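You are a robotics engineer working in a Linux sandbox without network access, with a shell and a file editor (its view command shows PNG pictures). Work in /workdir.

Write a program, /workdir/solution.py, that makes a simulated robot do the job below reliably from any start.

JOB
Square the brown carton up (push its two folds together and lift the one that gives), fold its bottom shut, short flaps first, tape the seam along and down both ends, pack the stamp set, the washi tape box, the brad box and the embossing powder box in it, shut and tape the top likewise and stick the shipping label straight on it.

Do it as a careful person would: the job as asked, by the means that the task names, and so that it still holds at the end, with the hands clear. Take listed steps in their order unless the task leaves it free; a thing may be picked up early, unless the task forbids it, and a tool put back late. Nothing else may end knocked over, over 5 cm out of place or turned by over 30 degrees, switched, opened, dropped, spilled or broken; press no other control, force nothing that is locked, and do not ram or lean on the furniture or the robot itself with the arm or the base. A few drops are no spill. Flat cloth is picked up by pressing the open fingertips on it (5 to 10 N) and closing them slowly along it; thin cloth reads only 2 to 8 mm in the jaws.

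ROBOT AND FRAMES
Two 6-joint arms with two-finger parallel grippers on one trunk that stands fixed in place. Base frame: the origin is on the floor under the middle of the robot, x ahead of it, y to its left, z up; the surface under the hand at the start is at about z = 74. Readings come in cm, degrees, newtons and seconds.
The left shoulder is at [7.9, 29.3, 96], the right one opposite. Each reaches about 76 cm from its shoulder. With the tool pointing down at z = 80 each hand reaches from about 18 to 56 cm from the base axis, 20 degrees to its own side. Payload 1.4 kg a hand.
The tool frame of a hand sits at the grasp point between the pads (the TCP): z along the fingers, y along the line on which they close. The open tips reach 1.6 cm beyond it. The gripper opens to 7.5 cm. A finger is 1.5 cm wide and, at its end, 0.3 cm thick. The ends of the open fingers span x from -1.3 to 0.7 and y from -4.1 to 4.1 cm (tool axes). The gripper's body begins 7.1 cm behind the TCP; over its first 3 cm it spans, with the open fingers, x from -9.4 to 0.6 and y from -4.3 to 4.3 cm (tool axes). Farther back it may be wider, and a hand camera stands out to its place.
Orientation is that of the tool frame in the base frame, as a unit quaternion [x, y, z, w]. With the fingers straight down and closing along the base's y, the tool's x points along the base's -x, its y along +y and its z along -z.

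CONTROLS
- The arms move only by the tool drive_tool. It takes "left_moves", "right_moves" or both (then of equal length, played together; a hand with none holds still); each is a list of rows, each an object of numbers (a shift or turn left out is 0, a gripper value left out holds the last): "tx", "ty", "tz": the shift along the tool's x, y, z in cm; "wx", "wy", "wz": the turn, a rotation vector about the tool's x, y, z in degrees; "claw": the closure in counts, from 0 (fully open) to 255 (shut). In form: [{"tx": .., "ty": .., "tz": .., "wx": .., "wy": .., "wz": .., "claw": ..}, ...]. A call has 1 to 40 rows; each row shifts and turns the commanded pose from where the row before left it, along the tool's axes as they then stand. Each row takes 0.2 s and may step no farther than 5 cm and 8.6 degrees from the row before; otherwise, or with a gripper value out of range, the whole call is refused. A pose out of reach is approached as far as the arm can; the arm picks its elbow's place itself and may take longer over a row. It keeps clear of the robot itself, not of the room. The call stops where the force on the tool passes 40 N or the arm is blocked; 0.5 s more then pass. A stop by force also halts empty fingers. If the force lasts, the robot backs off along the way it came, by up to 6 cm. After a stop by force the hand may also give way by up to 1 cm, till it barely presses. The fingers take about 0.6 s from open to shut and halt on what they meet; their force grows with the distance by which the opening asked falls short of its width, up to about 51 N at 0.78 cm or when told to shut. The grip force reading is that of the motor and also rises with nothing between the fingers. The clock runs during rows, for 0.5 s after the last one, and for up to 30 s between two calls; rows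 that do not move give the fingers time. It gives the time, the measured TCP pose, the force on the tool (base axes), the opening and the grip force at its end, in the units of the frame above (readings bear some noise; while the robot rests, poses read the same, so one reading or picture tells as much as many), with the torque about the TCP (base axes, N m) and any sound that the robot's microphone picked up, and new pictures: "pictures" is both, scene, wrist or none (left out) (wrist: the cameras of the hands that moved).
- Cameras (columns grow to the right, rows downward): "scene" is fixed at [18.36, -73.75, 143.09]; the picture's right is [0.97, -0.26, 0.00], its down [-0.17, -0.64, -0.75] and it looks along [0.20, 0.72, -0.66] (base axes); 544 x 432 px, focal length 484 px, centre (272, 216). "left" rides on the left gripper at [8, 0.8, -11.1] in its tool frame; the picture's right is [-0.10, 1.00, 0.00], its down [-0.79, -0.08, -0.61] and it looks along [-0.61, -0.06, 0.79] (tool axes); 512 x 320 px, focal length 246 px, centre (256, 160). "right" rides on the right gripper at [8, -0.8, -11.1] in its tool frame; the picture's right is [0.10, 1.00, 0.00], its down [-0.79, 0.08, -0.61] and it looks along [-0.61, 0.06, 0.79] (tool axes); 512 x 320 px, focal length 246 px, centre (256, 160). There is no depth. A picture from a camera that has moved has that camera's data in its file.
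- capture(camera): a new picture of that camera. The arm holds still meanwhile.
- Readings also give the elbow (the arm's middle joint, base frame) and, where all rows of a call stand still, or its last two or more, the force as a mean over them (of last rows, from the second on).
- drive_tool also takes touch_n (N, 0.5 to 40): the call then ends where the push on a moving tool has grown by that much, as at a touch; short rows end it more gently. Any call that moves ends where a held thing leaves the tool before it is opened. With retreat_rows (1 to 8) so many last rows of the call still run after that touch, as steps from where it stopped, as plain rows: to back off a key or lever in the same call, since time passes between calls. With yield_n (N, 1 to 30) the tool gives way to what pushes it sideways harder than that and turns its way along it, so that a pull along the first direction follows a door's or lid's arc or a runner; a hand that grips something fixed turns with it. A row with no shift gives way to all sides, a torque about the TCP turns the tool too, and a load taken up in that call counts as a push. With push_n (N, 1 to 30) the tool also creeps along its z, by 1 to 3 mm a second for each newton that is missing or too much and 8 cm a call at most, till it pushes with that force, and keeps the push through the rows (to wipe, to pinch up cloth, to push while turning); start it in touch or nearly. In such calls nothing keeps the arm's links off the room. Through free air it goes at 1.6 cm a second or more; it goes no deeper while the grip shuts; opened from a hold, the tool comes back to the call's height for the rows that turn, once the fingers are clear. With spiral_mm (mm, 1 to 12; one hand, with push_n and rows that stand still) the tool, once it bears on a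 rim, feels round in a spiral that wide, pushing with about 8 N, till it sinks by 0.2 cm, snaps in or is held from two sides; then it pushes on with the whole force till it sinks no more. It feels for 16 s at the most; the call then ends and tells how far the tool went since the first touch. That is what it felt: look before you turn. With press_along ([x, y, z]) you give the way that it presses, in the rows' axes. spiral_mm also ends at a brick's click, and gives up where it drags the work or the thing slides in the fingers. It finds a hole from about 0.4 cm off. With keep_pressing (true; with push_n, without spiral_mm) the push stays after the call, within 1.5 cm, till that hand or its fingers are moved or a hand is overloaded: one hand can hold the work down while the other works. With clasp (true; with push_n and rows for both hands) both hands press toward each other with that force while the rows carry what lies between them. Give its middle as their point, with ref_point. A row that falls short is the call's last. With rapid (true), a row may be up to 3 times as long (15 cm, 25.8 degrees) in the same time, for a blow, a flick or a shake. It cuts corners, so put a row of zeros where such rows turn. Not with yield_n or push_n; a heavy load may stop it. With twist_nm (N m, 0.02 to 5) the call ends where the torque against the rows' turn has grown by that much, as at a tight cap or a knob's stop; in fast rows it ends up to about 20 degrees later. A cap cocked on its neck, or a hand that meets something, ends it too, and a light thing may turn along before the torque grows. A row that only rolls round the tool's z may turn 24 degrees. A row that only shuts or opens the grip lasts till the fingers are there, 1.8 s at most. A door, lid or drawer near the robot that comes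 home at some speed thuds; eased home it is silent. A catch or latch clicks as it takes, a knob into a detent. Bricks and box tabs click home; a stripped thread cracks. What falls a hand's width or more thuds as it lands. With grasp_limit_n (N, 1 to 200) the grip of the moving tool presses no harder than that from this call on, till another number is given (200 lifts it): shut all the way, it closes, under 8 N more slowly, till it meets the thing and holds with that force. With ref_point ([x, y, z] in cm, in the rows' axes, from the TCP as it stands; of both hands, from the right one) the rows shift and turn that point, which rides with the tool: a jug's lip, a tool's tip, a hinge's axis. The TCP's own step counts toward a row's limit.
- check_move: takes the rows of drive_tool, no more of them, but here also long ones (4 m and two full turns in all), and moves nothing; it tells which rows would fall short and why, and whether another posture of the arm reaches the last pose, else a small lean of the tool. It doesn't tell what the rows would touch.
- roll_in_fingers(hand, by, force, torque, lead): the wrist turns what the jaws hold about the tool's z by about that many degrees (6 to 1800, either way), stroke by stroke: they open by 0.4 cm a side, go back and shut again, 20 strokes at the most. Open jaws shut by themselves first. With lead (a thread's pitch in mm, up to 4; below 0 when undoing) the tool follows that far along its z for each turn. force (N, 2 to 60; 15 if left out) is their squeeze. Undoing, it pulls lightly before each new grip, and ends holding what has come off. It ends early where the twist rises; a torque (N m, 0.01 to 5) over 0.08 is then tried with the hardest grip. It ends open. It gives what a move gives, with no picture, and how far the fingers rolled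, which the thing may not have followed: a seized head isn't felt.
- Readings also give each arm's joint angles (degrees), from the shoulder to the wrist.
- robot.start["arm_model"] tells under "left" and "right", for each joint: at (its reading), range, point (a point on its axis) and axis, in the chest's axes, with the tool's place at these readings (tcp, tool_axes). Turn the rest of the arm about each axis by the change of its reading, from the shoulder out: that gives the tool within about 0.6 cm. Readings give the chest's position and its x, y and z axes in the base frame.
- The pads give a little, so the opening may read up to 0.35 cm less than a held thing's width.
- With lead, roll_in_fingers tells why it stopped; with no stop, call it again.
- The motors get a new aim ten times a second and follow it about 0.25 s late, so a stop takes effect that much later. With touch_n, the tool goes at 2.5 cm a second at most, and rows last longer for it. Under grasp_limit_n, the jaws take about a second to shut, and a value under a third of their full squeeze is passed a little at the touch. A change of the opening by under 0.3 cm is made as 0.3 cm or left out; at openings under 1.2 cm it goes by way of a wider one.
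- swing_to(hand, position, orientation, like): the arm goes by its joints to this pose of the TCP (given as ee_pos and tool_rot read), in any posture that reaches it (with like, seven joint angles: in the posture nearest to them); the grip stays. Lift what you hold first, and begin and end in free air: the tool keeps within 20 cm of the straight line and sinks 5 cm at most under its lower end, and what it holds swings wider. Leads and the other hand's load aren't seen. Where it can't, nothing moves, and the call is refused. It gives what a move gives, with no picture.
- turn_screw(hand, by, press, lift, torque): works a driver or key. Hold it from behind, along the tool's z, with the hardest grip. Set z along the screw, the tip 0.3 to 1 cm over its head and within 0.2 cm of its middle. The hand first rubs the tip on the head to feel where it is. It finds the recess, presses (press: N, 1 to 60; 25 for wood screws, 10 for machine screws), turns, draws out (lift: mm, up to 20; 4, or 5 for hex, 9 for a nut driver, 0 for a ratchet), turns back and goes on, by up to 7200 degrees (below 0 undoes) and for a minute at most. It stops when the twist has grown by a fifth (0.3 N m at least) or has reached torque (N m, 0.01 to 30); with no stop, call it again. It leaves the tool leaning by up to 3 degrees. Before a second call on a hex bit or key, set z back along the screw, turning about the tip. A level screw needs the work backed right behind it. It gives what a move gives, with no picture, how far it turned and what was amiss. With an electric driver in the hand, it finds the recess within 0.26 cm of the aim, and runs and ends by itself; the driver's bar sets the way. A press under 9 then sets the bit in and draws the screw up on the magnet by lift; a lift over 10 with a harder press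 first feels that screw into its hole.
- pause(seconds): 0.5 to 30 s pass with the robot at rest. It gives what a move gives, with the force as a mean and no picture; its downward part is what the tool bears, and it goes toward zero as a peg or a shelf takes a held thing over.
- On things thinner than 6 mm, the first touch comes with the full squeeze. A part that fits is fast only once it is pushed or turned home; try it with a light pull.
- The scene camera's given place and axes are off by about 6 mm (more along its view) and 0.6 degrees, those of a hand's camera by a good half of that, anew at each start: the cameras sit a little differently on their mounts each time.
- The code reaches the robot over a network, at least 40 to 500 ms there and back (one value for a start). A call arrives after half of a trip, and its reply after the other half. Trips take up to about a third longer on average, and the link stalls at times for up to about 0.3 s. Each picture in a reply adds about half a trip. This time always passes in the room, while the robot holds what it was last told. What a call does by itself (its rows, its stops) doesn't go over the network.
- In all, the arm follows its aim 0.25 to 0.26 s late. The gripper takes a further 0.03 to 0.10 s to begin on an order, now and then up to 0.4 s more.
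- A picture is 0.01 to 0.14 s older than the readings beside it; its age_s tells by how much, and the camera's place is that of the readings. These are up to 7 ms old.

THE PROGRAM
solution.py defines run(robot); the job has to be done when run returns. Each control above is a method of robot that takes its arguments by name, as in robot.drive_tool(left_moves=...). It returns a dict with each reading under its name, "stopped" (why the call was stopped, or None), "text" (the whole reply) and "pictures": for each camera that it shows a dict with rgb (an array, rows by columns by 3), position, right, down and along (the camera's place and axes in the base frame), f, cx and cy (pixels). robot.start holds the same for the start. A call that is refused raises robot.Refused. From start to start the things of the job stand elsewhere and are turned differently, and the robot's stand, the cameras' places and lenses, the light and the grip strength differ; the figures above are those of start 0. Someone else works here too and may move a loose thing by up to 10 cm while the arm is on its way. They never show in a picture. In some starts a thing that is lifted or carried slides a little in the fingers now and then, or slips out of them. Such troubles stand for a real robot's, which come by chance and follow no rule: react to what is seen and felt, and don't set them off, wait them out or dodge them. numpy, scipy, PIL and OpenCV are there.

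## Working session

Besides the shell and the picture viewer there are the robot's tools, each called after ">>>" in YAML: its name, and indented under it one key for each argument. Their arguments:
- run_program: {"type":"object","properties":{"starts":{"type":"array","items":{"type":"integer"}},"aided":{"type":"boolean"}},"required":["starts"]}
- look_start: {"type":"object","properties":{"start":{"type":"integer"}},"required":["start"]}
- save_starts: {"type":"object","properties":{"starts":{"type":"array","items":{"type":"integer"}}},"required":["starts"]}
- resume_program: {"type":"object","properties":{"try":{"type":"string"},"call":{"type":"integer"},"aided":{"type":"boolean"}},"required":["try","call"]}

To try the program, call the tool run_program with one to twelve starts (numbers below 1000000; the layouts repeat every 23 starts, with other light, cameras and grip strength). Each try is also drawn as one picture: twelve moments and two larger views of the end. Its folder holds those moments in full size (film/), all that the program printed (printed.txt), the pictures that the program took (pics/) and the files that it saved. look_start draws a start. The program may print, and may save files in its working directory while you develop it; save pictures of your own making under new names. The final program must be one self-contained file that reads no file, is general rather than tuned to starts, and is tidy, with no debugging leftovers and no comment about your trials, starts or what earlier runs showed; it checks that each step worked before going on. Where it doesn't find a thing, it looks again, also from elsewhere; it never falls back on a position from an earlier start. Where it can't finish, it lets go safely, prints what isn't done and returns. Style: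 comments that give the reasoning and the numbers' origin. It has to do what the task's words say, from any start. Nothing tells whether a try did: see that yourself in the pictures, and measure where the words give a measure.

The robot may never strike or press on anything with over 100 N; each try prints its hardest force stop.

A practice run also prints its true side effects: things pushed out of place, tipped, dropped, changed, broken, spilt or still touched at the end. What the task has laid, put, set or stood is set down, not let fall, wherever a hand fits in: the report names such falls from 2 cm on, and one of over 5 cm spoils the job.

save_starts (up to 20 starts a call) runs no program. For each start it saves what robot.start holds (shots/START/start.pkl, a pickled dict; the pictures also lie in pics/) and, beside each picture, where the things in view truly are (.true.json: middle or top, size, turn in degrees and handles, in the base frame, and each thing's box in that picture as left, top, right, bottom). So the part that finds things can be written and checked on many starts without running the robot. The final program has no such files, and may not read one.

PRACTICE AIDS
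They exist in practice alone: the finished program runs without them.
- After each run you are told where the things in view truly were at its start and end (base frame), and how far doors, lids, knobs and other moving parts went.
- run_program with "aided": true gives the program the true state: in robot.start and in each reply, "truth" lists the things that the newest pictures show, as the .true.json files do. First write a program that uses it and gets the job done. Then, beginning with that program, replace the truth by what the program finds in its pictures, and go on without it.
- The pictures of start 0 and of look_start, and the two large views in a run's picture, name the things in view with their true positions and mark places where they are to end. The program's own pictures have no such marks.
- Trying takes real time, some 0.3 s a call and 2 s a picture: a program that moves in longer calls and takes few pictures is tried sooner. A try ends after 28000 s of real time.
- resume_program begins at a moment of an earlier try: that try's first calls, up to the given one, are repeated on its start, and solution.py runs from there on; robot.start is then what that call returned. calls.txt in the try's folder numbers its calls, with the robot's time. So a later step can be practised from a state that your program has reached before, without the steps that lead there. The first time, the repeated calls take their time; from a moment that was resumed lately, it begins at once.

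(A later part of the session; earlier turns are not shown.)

```bash
cd /workdir && cat src/c_things.py src/d_see.py
```

```text
# -------------------------------------------------------------------- things

# Sizes in cm of the four boxes, in the order in which they are packed.
GOODS = {"stamp set": (7.8, 4.8, 3.0), "washi tape box": (7.2, 4.6, 3.8), "brad box": (6.4, 4.2, 2.4),
         "embossing powder box": (6.8, 4.4, 3.4)}
# The tape gun's frame: x from the handle to the roller, y to the blade's side, z along the roll's axle.
ROLL, ROLLER, GUN_HEIGHT = V(3.8, 0.9, 0), V(14.15, -5.05, 0), 2.9
LABEL_HEIGHT = 7.5
# The carton between its creases: width, length, height; its flaps' reach and the card's thickness.
WIDTH, LENGTH, HEIGHT, FLAP, CARD = 14.0, 20.0, 9.6, 7.1, 0.35


def ring(centre, radius):
    angles = np.arange(0, 360, 15)
    return centre + radius * np.c_[cos(angles), sin(angles), 0 * angles]


class Thing:
    """A rigid thing: its pose, the convex one-coloured parts it is seen by, and the boxes it fills."""

    def __init__(self, name, height, parts, solids):
        self.name, self.height, self.parts, self.solids = name, height, parts, solids
        self.p = self.R = None

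    def on_table(self, x):
        return V(x[0], x[1], TABLE + self.height), Rz(x[2])

    def place(self):
        return V(*self.p[:2], heading(self.R))

    def boxes(self):
        return [Box(self.p + self.R @ V(*centre), self.R, size) for centre, size in self.solids]


def make_things():
    things = [Thing(name, size[2] / 2, [(name, CUBE * size)], [(O, size)]) for name, size in GOODS.items()]
    handle = V(-8.65, -1.85, -0.1) + CUBE * (12.7, 2.05, 3.35)
    things.append(Thing("tape gun", GUN_HEIGHT, [("red", ring(ROLL + 2.65 * Z, 3.75)), ("red", handle)],
                        [((-8.7, -1.8, 0), (13, 2.3, 3.6)), (ROLL, (9.8, 9.8, 5.6)), ((12, -3, 0), (6.5, 6, 5.6))]))
    things.append(Thing("label", LABEL_HEIGHT, [("white", CUBE * (11.4, 7.6, 0))],
                        [(O, (11.4, 7.6, 0.2)), ((2.6, 0, -3.8), (11.8, 12, 7.5))]))
    return {thing.name: thing for thing in things}


def cut_up(start, side):
    """A straight edge as pieces of about 2 cm."""
    cuts = start + np.linspace(0.03, 0.97, round(norm(side) / 2) + 1)[:, None] * side
    return list(zip(cuts, cuts[1:]))


class Carton:
    """The carton's frame: x across, y along, z to the end in hand, from the middle of its four walls.

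    Walls and flaps count +x, +y, -x, -y; flaps[0] are those at +z. Flap angles count inward from
    the wall's plane, and `shear` is the angle between the walls: 90 when it is square.
    """

    def __init__(self, p, R, shear=90.0):
        self.p, self.R, self.shear, self.flaps = p, R, shear, np.zeros((2, 4))

    def panels(self):
        """The walls, then the flaps, in the card's middle: each a corner and its two sides."""
        across = WIDTH / 2 * V(sin(self.shear), -cos(self.shear), 0)
        corners = [i * across + j * LENGTH / 2 * Y for i, j in ((1, -1), (1, 1), (-1, 1), (-1, -1), (1, -1))]
        walls, flaps = [], [[], []]
        for k, (a, b) in enumerate(zip(corners, corners[1:])):
            along = unit(b - a)
            out = np.cross(along, Z)
            walls.append([a + out * CARD / 2 - HEIGHT / 2 * Z, b - a, HEIGHT * Z])
            slot = 0.35 * along
            for end, up in enumerate((Z, -Z)):
                c, s = cos(self.flaps[end, k]), sin(self.flaps[end, k])
                hinge = a + slot + (HEIGHT / 2 - 0.4 * (k % 2)) * up
                flaps[end].append([hinge + (c * out + s * up) * CARD / 2, b - a - 2 * slot, FLAP * (c * up - s * out)])
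        panels = np.array(walls + flaps[0] + flaps[1]) @ self.R.T
        panels[:, 0] += self.p
        return panels

    def corners(self):
        a, u, v = self.panels().transpose(1, 0, 2)
        return np.vstack([a, a + u, a + v, a + u + v])

    def moved(self, spot, R):
        """A copy with other axes that rests on the table at the spot."""
        other = Carton(V(*spot[:2], 0), R, self.shear)
        other.flaps = self.flaps.copy()
        other.p[2] = TABLE + CARD / 2 - other.corners()[:, 2].min()
        return other

    def placed(self, spot, yaw):
        return self.moved(spot, Rz(yaw - heading(self.R)) @ self.R)

    def sheared(self, shear):
        """A copy that lies on the same wall, opened to another angle."""
        shift = WIDTH / 2 * (cos(self.shear) - cos(shear)) * self.R[:, 1]
        return Carton(O, self.R, shear).moved(self.p + shift, self.R)

    def balls(self):
        return np.insert(self.edges()[0][:, 0], 3, CARD / 2, axis=1)

    def boxes(self):
        return [Box(a + (u + v) / 2, frame(np.cross(u, v), u), (norm(u), norm(v), CARD)) for a, u, v in self.panels()]

    def edges(self):
        """The panels' edges cut into pieces of about 2 cm, and the panel that each belongs to."""
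        pieces, owners = [], []
        for k, (a, u, v) in enumerate(self.panels()):
            for start, side in [(a, v)] if k < 4 else [(a, v), (a + u, v), (a + v, u), (a, u)]:
                pieces += cut_up(start, side)
                owners += [k] * (len(pieces) - len(owners))
        return np.array(pieces), np.array(owners)

    def hides(self, eye, points, owners):
        """Which of the points a panel other than their own hides from the eye."""
        hidden = np.zeros(len(points), bool)
        for k, (a, u, v) in enumerate(self.panels()):
            normal = unit(np.cross(u, v))
            share = ((a - points) @ normal) / ((eye - points) @ normal + 1e-9)
            hits = points + share[:, None] * (eye - points) - a - (u + v) / 2
            inside = (np.abs(hits @ unit(u)) < norm(u) / 2 - 0.25) & (np.abs(hits @ unit(v)) < norm(v) / 2 - 0.25)
            hidden |= inside & (share > 0.002) & (share < 1) & (owners != k)
        return hidden


# -------------------------------------------------------------------- seeing

# Each colour is a polygon of (log red/green, log blue/green), which shadows hardly change.
COLOURS = {
    "stamp set": ((0.56, -0.68), (0.8, -0.72), (1.15, -1.2), (1.3, -3), (0.8, -3), (0.71, -1.4), (0.63, -1)),
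    "washi tape box": ((0.15, 0.04), (0.8, -0.03), (0.9, 0.9), (0.15, 0.9)),
    "brad box": ((-0.6, -0.55), (0.04, -0.55), (0, -0.8), (0.12, -1.4), (0.2, -3), (-0.6, -3)),
    "embossing powder box": ((0.06, -0.72), (0.23, -0.72), (0.35, -1), (0.5, -1.5), (0.6, -3), (0.22, -3), (0.14, -1.4)),
    "red": ((0.66, -0.05), (2.5, -0.05), (2.5, -0.9), (1, -0.85), (0.66, -0.5)),
    "white": ((-0.2, 0.1), (0.12, 0.1), (0.19, -0.3), (-0.2, -0.3)),
}
SPOKES = ring(O, 1)[:, :2]
BEARINGS = 16  # directions in which edges are told apart


@functools.lru_cache(maxsize=None)
def colour_table():
    table = np.zeros((256, 256), np.uint8)
    for k, polygon in enumerate(COLOURS.values()):
        cv2.fillPoly(table, [np.round(40 * np.array(polygon) + 128).astype(np.int32)], k + 1)
    return table


def find_ridges(rgb):
    """For each bearing, the crests of the brightness and colour steps that run that way (0 to 255)."""
    log = np.log(rgb.astype(np.float32) + 20)
    channels = [log.mean(2), 0.7 * (log[..., 0] - log[..., 2])]
    y, x = np.mgrid[-8:9, -8:9]
    angles, steps, ridges = np.arange(BEARINGS) * 180 / BEARINGS, [], []
    for angle in angles:
        t, n = x * cos(angle) + y * sin(angle), y * cos(angle) - x * sin(angle)
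        kernel = n * np.exp(-t * t / 28 - n * n / 1.8)
        steps.append(cv2.magnitude(*(cv2.filter2D(c, -1, kernel / (kernel * n).sum()) for c in channels)))
    strongest = np.max(steps, axis=0)
    for angle, step in zip(angles, steps):
        def beside(image, by):
            return [cv2.warpAffine(image, np.array([[1, 0, -k * sin(angle)], [0, 1, k * cos(angle)]]), step.shape[::-1])
                    for k in (by, -by)]

        # Wood grain has more of the same on both sides; an edge of the card is plain on one side at least.
        grain = np.minimum(*beside(cv2.GaussianBlur(step, (0, 0), 2.2), 7))
        crest = (step >= np.maximum(*beside(step, 1))) & (step > 0.7 * strongest)
        strength = np.maximum(step - 1.6 * grain - 0.002, 0)
        ridges.append((255 * crest * np.tanh(strength / 0.018)).astype(np.uint8))
    return ridges


class View:
    """One picture, with the way from the calibration to its camera's pose."""

    def __init__(self, picture, owner, arms):
        self.owner, self.rgb, self.f = owner, np.asarray(picture["rgb"]), picture["f"]
        self.middle, self.size = V(picture["cx"], picture["cy"]) - 0.5, V(*self.rgb.shape[1::-1])
        u, _, v = np.linalg.svd(np.column_stack([picture[k] for k in ("right", "down", "along")]))
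        self.mount = V(*picture["position"]), u @ v
        self.arms = {arm: (arm.q.copy(), arm.width, arm.cargo) for arm in arms}
        if owner in self.arms:
            p, R = forward(owner.sign, owner.reading)
            self.mount = R.T @ (self.mount[0] - p), R.T @ self.mount[1]
        log = np.log(cv2.GaussianBlur(self.rgb.astype(np.float32), (0, 0), 0.7) + 4)
        chroma = np.clip(40 * (log[..., [0, 2]] - log[..., [1]]) + 128.5, 0, 255).astype(np.uint8)
        self.colours = colour_table()[chroma[..., 1], chroma[..., 0]]
        light = log.max(2)
        self.colours[light < np.where(self.colours == len(COLOURS), np.log(130), np.log(22))] = 0
        self._blobs, self._ridges = {}, {}
        self.update()

    def pose(self, error):
        """The camera's true pose for these errors; their last six are its own turn and shift."""
        p, R = self.mount[0] + error[-3:], turn(error[-6:-3]) @ self.mount[1]
        if self.owner in self.arms:
            o, Q = self.owner.pose(self.arms[self.owner][0], error)
            return o + Q @ p, Q @ R
        return p, R

    def update(self):
        """Take over the present calibration, and mask the picture's rim and the robot."""
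        self.eye = self.pose(self.owner.error)
        mask = np.ones(self.rgb.shape[:2], np.uint8)
        mask[2:-2, 2:-2] = 0
        for arm, (q, width, cargo) in self.arms.items():
            p, R = arm.pose(q)
            slack = 0.15 if arm is self.owner else 0.9
            for side, pair in itertools.product((1, -1), zip(FINGER, FINGER[1:])):
                self.cover(mask, p + V(*[(x, side * (width / 2 + y), z) for z, back, thick in pair
                                         for x in (0.7 + slack, back - slack) for y in (-slack, thick + slack)]) @ R.T)
            balls = arm.balls(q, width, cargo=cargo[:0])
            balls = balls[(balls[:, 3] > 0) & (self.depth(balls[:, :3]) > balls[:, 3] + 3)]
            for ball, centre in zip(balls, self.project(balls[:, :3])):
                radius = (1.25 * ball[3] + slack) * self.f / self.depth(ball[:3])
                cv2.circle(mask, tuple(centre.astype(int).tolist()), int(radius), 1, -1)
        if self.owner not in self.arms:
            for box in [Box((-4, 0, 84), np.eye(3), (40, 88, 4)), Box((7, -30, 98), np.eye(3), (11, 10, 26))]:
                self.cover(mask, box.corners())
        self.hidden = cv2.dilate(mask, np.ones((5, 5)))

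    def cover(self, mask, points):
        if self.depth(points).min() > 1:
            cv2.fillConvexPoly(mask, cv2.convexHull(self.project(points).astype(np.int32)), 1)

    def depth(self, points):
        return (points - self.eye[0]) @ self.eye[1][:, 2]

    def project(self, points, eye=None):
        p, R = eye or self.eye
        d = (points - p) @ R
        return d[..., :2] / np.maximum(d[..., 2:], 1) * self.f + self.middle

    def on_plane(self, pixels, z):
        rays = np.insert((pixels - self.middle) / self.f, 2, 1, axis=-1) @ self.eye[1].T
        return self.eye[0] + rays * (z - self.eye[0][2]) / np.minimum(rays[..., 2:], -0.05)

    def sees(self, pixels):
        u, v = np.moveaxis(np.clip(pixels + 0.5, 0, self.size - 1).astype(int), -1, 0)
        return self.hidden[v, u] == 0

    def blobs(self, colour):
        """The convex outlines of the patches of a colour."""
        if colour not in self._blobs:
            mask = (self.colours == list(COLOURS).index(colour) + 1).astype(np.uint8)
            for operation in (cv2.MORPH_CLOSE, cv2.MORPH_OPEN):
                mask = cv2.morphologyEx(mask, operation, np.ones((3, 3)))
            contours = cv2.findContours(mask, cv2.RETR_EXTERNAL, cv2.CHAIN_APPROX_SIMPLE)[0]
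            hulls = [(cv2.convexHull(c)[:, 0].astype(float), cv2.contourArea(c)) for c in contours]
            self._blobs[colour] = [hull for hull, filled in hulls if filled > max(25, 0.5 * area(hull))]
        return self._blobs[colour]

    def sight(self, colour, points, within):
        """The patch that best matches these points of a thing, no more than so many cm off."""
        if self.depth(points).min() < 4:
            return None
        pixels = self.project(points)
        expected, reach = area(pixels), within * self.f / self.depth(points).mean()
        found = []
        for blob in self.blobs(colour):
            tips = blob[np.argmax(blob @ SPOKES.T, axis=0)]
            valid, ratio = self.sees(tips), area(blob) / expected
            off = ((tips - pixels[np.argmax(pixels @ SPOKES.T, axis=0)]) * SPOKES).sum(1)[valid]
            if valid.sum() >= 8 and (0.55 if valid.all() else 0.25) < ratio < 1.7 and np.abs(off).max() < reach:
                found.append((np.abs(off).mean(), (tips * SPOKES).sum(1), valid))
        return Sight(self, colour, *min(found, key=lambda f: f[0])[1:]) if found else None

    def ridges(self, blur):
        """For each bearing, how near a sharp straight edge is: 1 on it, 0 from `blur` pixels off."""
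        if blur in self._ridges:
            return self._ridges[blur]
        maps = []
        for ridge in find_ridges(self.rgb) if blur == 1 else self.ridges(1):
            for k in range(blur - 1):
                wider = cv2.dilate(ridge, cv2.getStructuringElement((cv2.MORPH_CROSS, cv2.MORPH_RECT)[k % 2], (3, 3)))
                ridge = cv2.max(ridge, cv2.subtract(wider, 255 // blur))
            maps.append(ridge)
        return self._ridges.setdefault(blur, np.array(maps))

    def along(self, maps, pieces):
        """How well each piece lies on an edge, from -0.2 to 0.8; 0 where it is not in view."""
        a, b = np.moveaxis(self.project(pieces), -2, 0)
        d = b - a
        bearing = np.round(np.arctan2(d[..., 1], d[..., 0]) * BEARINGS / np.pi).astype(int) % BEARINGS
        u, v = np.moveaxis(np.clip((a + b + 1) / 2, 0, self.size - 1).astype(int), -1, 0)
        seen = (self.hidden[v, u] == 0) & (np.abs(d).max(-1) > 2)
        return (maps[bearing, v, u] / 255 - 0.2) * seen, seen


def area(pixels):
    return cv2.contourArea(cv2.convexHull(pixels.astype(np.float32))) + 1


class Sight:
    """How far a patch reaches along each of the spokes, and along which of them it is not cut off."""

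    def __init__(self, view, colour, reach, valid):
        self.view, self.colour, self.reach, self.valid = view, colour, reach, valid

    def misfit(self, points, eye=None):
        """In pixels, large ones damped. Blur shrinks a patch by about one all round, so its size is left out."""
        off = ((self.view.project(points, eye) @ SPOKES.T).max(0) - self.reach)[self.valid] - 1
        return np.arcsinh(off - np.clip(off.mean(), -1, 1) * self.valid.all())


def sights_of(thing, views, within, pose=None):
    p, R = pose or (thing.p, thing.R)
    found = [(view.sight(colour, p + points @ R.T, within), points) for view in views for colour, points in thing.parts]
    return [(sight, points) for sight, points in found if sight]


def fit_pose(sights, pose, x, spread):
    """The parameters of pose(x) that explain the sights; `spread` is how far each may stray."""
    def misfits(y):
        p, R = pose(y)
        return np.concatenate([s.misfit(p + points @ R.T) for s, points in sights] + [2 * (y - x) / spread])

    return least_squares(misfits, x, ftol=1e-4).x


def agreement(sights, p, R):
    """About the number of sights that this pose explains."""
    return sum(np.exp(-(s.misfit(p + points @ R.T) / 1.7)**4).sum() for s, points in sights) / len(SPOKES)


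def locate(thing, views, plausible):
    """Try the thing under each patch of its colour, turned every way; gives the best place and its agreement."""
    colour, points = thing.parts[0]
    part, found, tried = points.mean(0), [(0.0, None)], []
    for view in views:
        for blob in view.blobs(colour):
            spot = view.on_plane((blob.min(0) + blob.max(0)) / 2, TABLE + thing.height + part[2])
            if not plausible(spot) or any(norm(spot - other) < 1 for other in tried):
                continue
            tried.append(spot)
            for yaw in range(-90, 90, 45) if len(thing.parts) == 1 else range(-180, 180, 20):
                x = V(*(spot - Rz(yaw) @ part)[:2], yaw)
                for within in (5, 2):
                    sights = sights_of(thing, views, within, thing.on_table(x))
                    if len({id(points) for _, points in sights}) < len(thing.parts):
                        break
                    x = fit_pose(sights, thing.on_table, x, V(5, 5, 60))
                else:
                    found.append((agreement(sights, *thing.on_table(x)), x))
    return max(found, key=lambda f: f[0])


def match_edges(views, pieces, pivot, reach, swing):
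    """Slide and turn wire pieces (a set for each view) over the table until they lie on edges.

    A coarse grid first, then ever finer ones round the best places. Gives x, y, turn and the share found.
    """
    step = 0.9
    places = np.array(list(itertools.product(*(np.arange(-n, n + 1) for n in
                                               np.ceil([reach / step, reach / step, swing / step / 4])))))
    places = places * step
    while True:
        scores, counts = np.zeros(len(places)), np.zeros(len(places))
        for view, ends in zip(views, pieces):
            maps = view.ridges(int(np.clip(2.4 + 1.1 * step * view.f / max(view.depth(pivot), 15), 3, 14)))
            for angle in np.unique(places[:, 2]):
                some = places[:, 2] == angle
                shifts = pivot + np.insert(places[some, :2], 2, 0, axis=1)
                score, seen = view.along(maps, (ends - pivot) @ Rz(4 * angle).T + shifts[:, None, None])
                scores[some] += score.sum(1)
                counts[some] += seen.sum(1)
        best = np.argsort(-scores)[:int(12 + 80 * step)]
        if step < 0.15:
            weights = np.exp((scores[best] - scores[best[0]]) / 1.5)
            weights *= np.abs(places[best] - places[best[0]]).max(1) < 0.4
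            x, y, angle = weights @ places[best] / weights.sum()
            return V(x, y, 0), 4 * angle, scores[best[0]], counts[best[0]]
        step /= 2
        around = step * np.array(list(itertools.product((-1, 0, 1), repeat=3)))
        places = np.unique(np.round(places[best, None] + around, 4).reshape(-1, 3), axis=0)


def carton_pieces(carton, views, panels=range(12)):
    pieces, owners = carton.edges()
    return [pieces[np.isin(owners, panels) & ~carton.hides(view.eye[0], pieces.mean(1), owners)] for view in views]


def match_carton(carton, views, reach, swing):
    """The carton moved to where the pictures show it, its score, and the score per piece in view."""
    for reach, swing in ((reach, swing), (0.9, 3))[:1 + (reach > 2)]:
        shift, angle, score, count = match_edges(views, carton_pieces(carton, views), carton.p, reach, swing)
        carton = carton.moved(carton.p + shift, Rz(angle) @ carton.R)
    return carton, score, score / max(count, 40)


def flap_angle(carton, views, k, angles):
    """The angle at which flap k of the upper end lies best on the pictures' edges."""
    trial, scores = carton.moved(carton.p, carton.R), []
    for trial.flaps[0, k] in angles:
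        scores.append(sum(view.along(view.ridges(4), pieces)[0].sum()
                          for view, pieces in zip(views, carton_pieces(trial, views, [4 + k]))))
    return angles[np.argmax(np.convolve(scores, (1, 2, 1), "same"))]
```

```bash
cd /workdir && cat src/e_bench.py
```

```text
# --------------------------------------------------------------- the workplace

CAMERA, CAMERA_RAY = V(8, 0, -11.1), unit(V(-0.37, 0, 0.976))  # the ray passes clear of the shut fingers
SPOTS = np.array([(x, y, TABLE + 2) for x in range(22, 72, 4) for y in range(-58, 30, 4)], float)  # the hands' reach
# How far each part of the calibration may be off, from the robot's description.
ARM_SPREAD = V(1, 1.5, 1.5, 4, 2, 2, 1, 1.5, 0.5, 2, 0.5, 0.7, 0.2, 0.2, 0.2, 0.2, 0.2, 0.1)
SCENE_SPREAD = V(0.5, 0.5, 0.5, 0.8, 0.8, 0.8)


def in_view(aim, points):
    """Which points a hand's camera would show, well inside the picture and beside the shut fingers."""
    p, R = aim.pose()
    d = ((points - p) @ R - CAMERA) @ frame(V(-0.61, 0, 0.79), Y)
    u, v = 246 * d[:, :2].T / np.maximum(d[:, 2], 1)
    return (np.abs(u) < 230) & (-140 < v) & (v < 90) & (np.abs(u) > 48 + 0.8 * v) & (d[:, 2] < 62)


def showing(views, points, count):
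    """So many of the views, those that have the most of the points in them."""
    return sorted(views, key=lambda view: -view.sees(view.project(points)).sum())[:count]


class SceneCamera:
    side = "scene"

    def __init__(self):
        self.error = np.zeros(6)


class Bench(Body):
    """The robot together with what it knows of the table and the things on it."""

    def __init__(self, robot):
        super().__init__(robot)
        self.scene, self.things, self.carton = SceneCamera(), make_things(), None
        self.gun, self.label = self.things["tape gun"], self.things["label"]
        self.table = Box((75, 0, TABLE - 5), np.eye(3), (120, 200, 10))
        self.near_edge, self.fixtures = None, []
        self.rng = np.random.default_rng(1)
        self.parking = {arm: self.parking_place(arm, robot.start["pictures"]["scene"]["position"]) for arm in self.arms}

    def obstacles(self, *but):
        solids = [thing for thing in (*self.things.values(), self.carton) if thing and thing.p is not None]
        return [self.table] + self.fixtures + [box for thing in solids if thing not in but for box in thing.boxes()]

    def go(self, aims, claws=None, but=(), pace=1.0):
        self.travel(aims, self.obstacles(*but), claws, pace)

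    def park(self, *arms, claws=None):
        self.go({arm: self.parking[arm] for arm in arms}, claws)

    def parking_place(self, arm, eye):
        """A place beside the table's middle where the arm hides little from the scene camera."""
        rays = np.linspace(eye, SPOTS[SPOTS[:, 1] > -45], 40)

        def hides(aim):
            balls = arm.balls(arm.joints(aim)[0])[-34:]
            return (cdist(rays.reshape(-1, 3), balls[:, :3]) < balls[:, 3] + 1.5).reshape(40, -1).any(0).sum()

        turns = [Rz(arm.sign * angle) for angle in range(15, 130, 15)]
        return min((Aim(shoulder(arm.sign) + R @ V(23, 0, -2), R @ DOWN) for R in turns), key=hides)

    def look(self, *cameras):
        return [View(self.robot.capture(camera=c.side)["pictures"][c.side], c, self.arms) for c in cameras]

    def viewpoints(self, arm, target, near, far, lean, count, toward=-Z):
        """Reachable free aims from which the hand's camera sees the target, with their joint angles."""
        boxes, found = self.obstacles(), []
        blinds = [box for box in boxes if box.distance(target) > 2 and not (self.carton and norm(self.carton.p - target) < 6)]
        to_ray, other = frame(CAMERA_RAY, X).T, self.other(arm).balls(cargo=np.zeros((0, 4)))
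        for _ in range(60 * count):
            ray = unit(toward + lean * np.cross(toward, self.rng.normal(size=3)))
            eye = target - self.rng.uniform(near, far) * ray
            aim = Aim(eye, frame(ray, self.rng.normal(size=3)) @ to_ray, CAMERA)
            if arm.margin(aim) > 8:
                q, line = arm.joints(aim)[0], np.c_[np.linspace(target, eye, 30), np.zeros(30)]
                if self.room({arm: q}, boxes) > 4.5 and min(clearance(line, blinds) - 1, separation(line, other) - 3) > 0:
                    found.append((aim, q))
                    if len(found) == count:
                        break
        return found

    def peer(self, arm, points, near=30, far=48, toward=-Z, lean=0.4):
        """A picture of as many of the points as can be, from a viewpoint that is quick to reach."""
        choice = self.viewpoints(arm, points.mean(0), near, far, lean, 30, toward)
        if not choice:
            return []
        self.go({arm: max(choice, key=lambda c: 400 * in_view(c[0], points).mean() - norm(c[1] - arm.q))[0]})
        return self.look(arm)

    def scan(self):
        """Pictures that go over the whole table, piece by piece."""
        left = SPOTS
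        for _ in range(8):
            choice = [(in_view(aim, left), arm, aim) for spot in self.rng.choice(left, 6) for arm in self.arms
                      if arm.sign * spot[1] > -18 for aim, _ in self.viewpoints(arm, spot, 36, 56, 0.4, 4)]
            if not choice or len(left) < 8:
                return
            seen, arm, aim = max(choice, key=lambda c: c[0].sum())
            self.go({arm: aim})
            yield self.look(arm)
            self.park(arm)
            left = left[~seen]

    # ------------------------------------------------------------ calibration

    def adjust(self, views, within):
        """Fit both arms, the cameras and the things' places to all the pictures at once."""
        things = list(self.things.values())
        owners = [*self.arms, self.scene]
        sights = [(k, *sight) for k, thing in enumerate(things) for sight in sights_of(thing, views, within)]
        spread = np.r_[ARM_SPREAD, ARM_SPREAD, SCENE_SPREAD]

        def misfits(x):
            errors = dict(zip(owners, np.split(x[:42], [18, 36])))
            eyes = {view: view.pose(errors[view.owner]) for view in views}
            poses = [thing.on_table(y) for thing, y in zip(things, x[42:].reshape(-1, 3))]
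            off = [s.misfit(poses[k][0] + points @ poses[k][1].T, eyes[s.view]) for k, s, points in sights]
            return np.concatenate(off + [2 * x[:42] / spread])  # the spokes of a patch err together

        x = np.concatenate([owner.error for owner in owners] + [thing.place() for thing in things])
        x = least_squares(misfits, x, ftol=1e-4, max_nfev=25).x
        for owner, error in zip(owners, np.split(x[:42], [18, 36])):
            owner.error = error
        for thing, y in zip(things, x[42:].reshape(-1, 3)):
            thing.p, thing.R = thing.on_table(y)
        for view in views:
            view.update()
        for arm in self.arms:
            arm.aim = Aim(*arm.pose(), at=O)
        return {owner: sum(agreement([(s, points)], things[k].p, things[k].R) for k, s, points in sights
                           if s.view.owner is owner) for owner in owners}

    def discover(self, views):
        """A first place for each thing not yet found, from whichever single picture shows it best."""
        for thing in self.things.values():
            if thing.p is None:
                tries = [locate(thing, [view], self.plausible(thing)) for view in views]
                share, x = max(tries, key=lambda t: t[0])
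                if share > 0.6 * len(thing.parts):
                    thing.p, thing.R = thing.on_table(x)

    def plausible(self, thing):
        """The test of a spot: within the arms' reach, and not on the gun, whose tape is orange too."""
        def test(spot):
            gun = thing is not self.gun and self.gun.p is not None and self.gun.boxes()
            return 14 < spot[0] < 95 and abs(spot[1]) < 72 and not (gun and clearance(V(*spot, 0)[None], gun) < 2)
        return test

    def survey(self):
        """Find everything, and learn where the hands truly are: their readings are some cm off."""
        # Until the things are found, the table's far part and a layer on all of it count as taken.
        self.fixtures = [Box((80, 0, 85), np.eye(3), (40, 200, 36)), Box((75, 0, 79), np.eye(3), (120, 200, 6))]
        views = [View(self.robot.start["pictures"][c.side], c, self.arms) for c in (self.scene, *self.arms)]
        self.park(*self.arms, claws=dict.fromkeys(self.arms, 0))
        views += self.look(self.scene)
        for more in itertools.chain([[]], self.scan()):
            views += more
            self.discover(views)
            if all(thing.p is not None for thing in self.things.values()):
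                break
        self.park(*self.arms)
        missing = [thing.name for thing in self.things.values() if thing.p is None]
        if missing:
            raise Trouble("cannot see the " + " or the ".join(missing))
        self.adjust(views, 9)
        marks = np.array([thing.p for thing in self.things.values()])
        for arm in self.arms:
            points = [c for c in self.viewpoints(arm, marks[:4].mean(0), 28, 55, 0.55, 200) if in_view(c[0], marks).sum() > 2]
            if arm is self.right:
                points += self.viewpoints(arm, self.gun.p, 30, 45, 0.4, 6)
            chosen = [(None, arm.q)]
            while len(chosen) < 13:  # postures as unlike as can be, the wrist's roll counting less
                chosen.append(max(points, key=lambda a: min(norm((a[1] - q) * V(1, 1, 1, 1, 1.3, 0.5)) for _, q in chosen)))
            chosen.pop(0)
            while chosen:
                aim, _ = chosen.pop(int(np.argmin([norm(q - arm.q) for _, q in chosen])))
                self.go({arm: aim})
                views += self.look(arm)
            self.park(arm)
        self.adjust(views, 8)
        if min(self.adjust(views, 2.5)[arm] for arm in self.arms) < 15:
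            raise Trouble("the hand cameras do not agree on where the things are")
        self.find_near_edge(views)
        self.find_flat_carton(views)
        self.find_leaflet(views)

    def find_flat_carton(self, views):
        """It lies with its bottom flaps toward the robot, somewhere between the arms."""
        flat = Carton(O, Ry(-90), 2).placed((42, -18), 0)
        flat = match_carton(flat, showing(views, flat.balls()[:, :3], 5), 22, 45)[0]
        self.carton, _, share = match_carton(flat, showing(views, flat.balls()[:, :3], 5), 2, 6)
        if share < 0.25:
            self.carton = flat
            self.watch_carton(*self.arms)

    def find_near_edge(self, views):
        """The table's edge is the strongest line across, short of all that stands on it."""
        nearest = min(box.corners()[:, 0].min() for thing in self.things.values() for box in thing.boxes())
        xs = np.arange(nearest - 12, nearest, 0.2)
        lines = np.array([cut_up(V(x, -40, TABLE), 52 * Y) for x in xs])
        scores = sum(view.along(view.ridges(4), lines)[0].sum(1) for view in showing(views, lines[:, :, 0], 8))
        self.near_edge = xs[np.argmax(scores)] if scores.max() > 30 else nearest - 1

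    def find_leaflet(self, views):
        """An A3 sheet leans on a stand behind the carton; if it is not made out, the far part stays taken."""
        foot, across, up = V(62, -18, TABLE), 42 * Y, V(14.6, 0, 26.5)
        a = foot - across / 2
        pieces = np.array(cut_up(a, across) + cut_up(a + up, across) + cut_up(a, up) + cut_up(a + across, up))
        views = showing(views, pieces[:, 0], 6)
        shift, angle, score, count = match_edges(views, [pieces] * len(views), foot, 20, 6)
        self.note("leaflet", foot + shift, angle, score / max(count, 40))
        self.fixtures = self.fixtures[:1]
        if score > 0.25 * max(count, 40):
            self.fixtures = [Box(foot + shift + Rz(angle) @ (share * up + 10 * X), Rz(angle), (21, 43, 3.4))
                             for share in np.linspace(0.06, 0.95, 8)]

    # ------------------------------------------------------------- looking again

    def update(self, thing, views):
        """Take the thing's place from the pictures, if they show it."""
        test = self.plausible(thing)
        for radius in (4, 16, 200):
            share, x = locate(thing, views, lambda spot: test(spot) and norm((spot - thing.p)[:2]) < radius + 4)
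            if share > 0.55 * len(thing.parts):
                thing.p, thing.R = thing.on_table(x)
                return True
        return False

    def watch(self, thing, arm):
        """Look at a thing from near by; if it is not there, look for it all over the table."""
        for views in itertools.chain([self.peer(arm, thing.p[None], 24, 38) + self.look(self.scene)], self.scan()):
            if self.update(thing, views):
                return
        raise Trouble("cannot find the " + thing.name)

    def confirm(self, thing, arm):
        """A last look with the hand that is about to take it, which also cancels that hand's own error."""
        sights = sights_of(thing, self.look(arm), 2)
        x = fit_pose(sights, thing.on_table, thing.place(), V(1, 1, 4))
        self.note("confirm", thing, x - thing.place(), agreement(sights, *thing.on_table(x)))
        if agreement(sights, *thing.on_table(x)) < 0.25:
            raise Trouble("the %s is not where it was" % thing.name)
        thing.p, thing.R = thing.on_table(x)

    def watch_carton(self, *arms):
        """Look at the carton with the scene camera and these hands, till its place is sure."""
        for attempt in range(3):
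            views = sum((self.peer(arm, self.carton.corners(), 30 + 4 * attempt, 48) for arm in arms), [])
            views += self.look(self.scene)
            near, wide = (match_carton(self.carton, views, *span) for span in ((2, 8), (13, 40)))
            carton, _, share = wide if wide[1] > 1.15 * near[1] else near
            self.note("watch", carton, share)
            if share > 0.24:
                self.carton = carton
                return views
        raise Trouble("cannot make out the carton")

    def check_carton(self):
        """A last look from the hands' places before they touch it: someone may have moved it."""
        views = self.look(self.scene, *self.arms)
        near, wide = (match_carton(self.carton, views, *span) for span in ((0.9, 3), (11, 24)))
        self.note("check", near[0], near[2], wide[1] / near[1])
        if wide[2] > 0.2 and wide[1] > 1.35 * near[1]:
            raise Trouble("the carton is not where it was")

    def note(self, *a):
        pass

    # ------------------------------------------------------------------ planning

    def rate(self, arm, aims, boxes, touched=(), width=0):
        """Above 0 if the aims are in reach and clear of the boxes, up to 4 if amply so.

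        Only the fingertips may come near the `touched` boxes.
        """
        margin, gap = min(arm.margin(aim) for aim in aims), 2.0
        if margin < 2:
            return margin - 12
        for aim in aims:
            q = arm.joints(aim)[0]
            balls = arm.balls(q, width)
            gap = min(gap, clearance(balls, boxes) - 0.3, clearance(balls[TIP_BALLS:], touched) * 2,
                      clearance(np.vstack([balls, arm.balls(q, width, False)]), STAND) - 0.6)
            if gap < 0:
                return max(gap, -9)
        return gap + min(margin - 2, 12, 12 * gap) / 6

    def apart(self, aims, widths=None):
        return self.room({arm: arm.joints(aim)[0] for arm, aim in aims.items()}, [], widths)

    def seize(self, arm, thing, aim, opening, width):
        """Grip a thing that is so wide; aim(place) is where the hand goes for it."""
        self.go({arm: backed(aim(thing.place()), 10)}, {arm: opening})
        self.confirm(thing, arm)
        self.move({arm: backed(aim(thing.place()), 3)})
        self.settle(arm)
        self.move({arm: aim(thing.place())}, step=1)
        self.settle(arm)
        self.grip({arm: 0})
        self.note("seize", thing, arm.width, arm.point() - arm.aim.p)
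        if not width - 0.7 < arm.width < width + 0.5:
            self.let_go(arm, opening)
            raise Trouble("missed the " + thing.name)

    def let_go(self, arm, opening):
        arm.load, arm.cargo = None, arm.cargo[:0]
        self.grip({arm: opening})
        self.move({arm: backed(arm.aim, 6)})

    def back_off(self, *arms):
        """Stop pressing and draw the fingers out along their length."""
        for arm in arms:
            p, R = arm.pose()
            ways = [Aim(p + back * R[:, 2] + up * Z, R, O) for back, up in ((-6, 4), (-6, 0), (-3, 4), (0, 4), (-3, 0))]
            with contextlib.suppress(Stopped):
                self.move({arm: max(ways, key=lambda aim: self.rate(arm, [aim], self.obstacles(), (), arm.width))})

    def retry(self, step, *arguments, times=3):
        """Run a step that begins by looking, again if it goes wrong."""
        for left in reversed(range(times)):
            try:
                return step(*arguments)
            except Trouble as trouble:
                if not left:
                    raise
                print("Trying again:", trouble)
                self.recover()

    def recover(self):
        self.back_off(*self.arms)


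def backed(aim, by):
    """The aim drawn back along the fingers."""
    return aim.moved(-by * aim.R[:, 2])


@contextlib.contextmanager
def as_if_holding(arm, cargo):
    before, arm.cargo = arm.cargo, cargo
    yield
    arm.cargo = before


def best(options, rate, enough=3.6):
    """The first option that rates well enough, else the best one; with its rating."""
    found = (None, -math.inf)
    for option in options:
        rating = rate(option)
        if rating > found[1]:
            found = (option, rating)
        if rating >= enough:
            break
    return found
```

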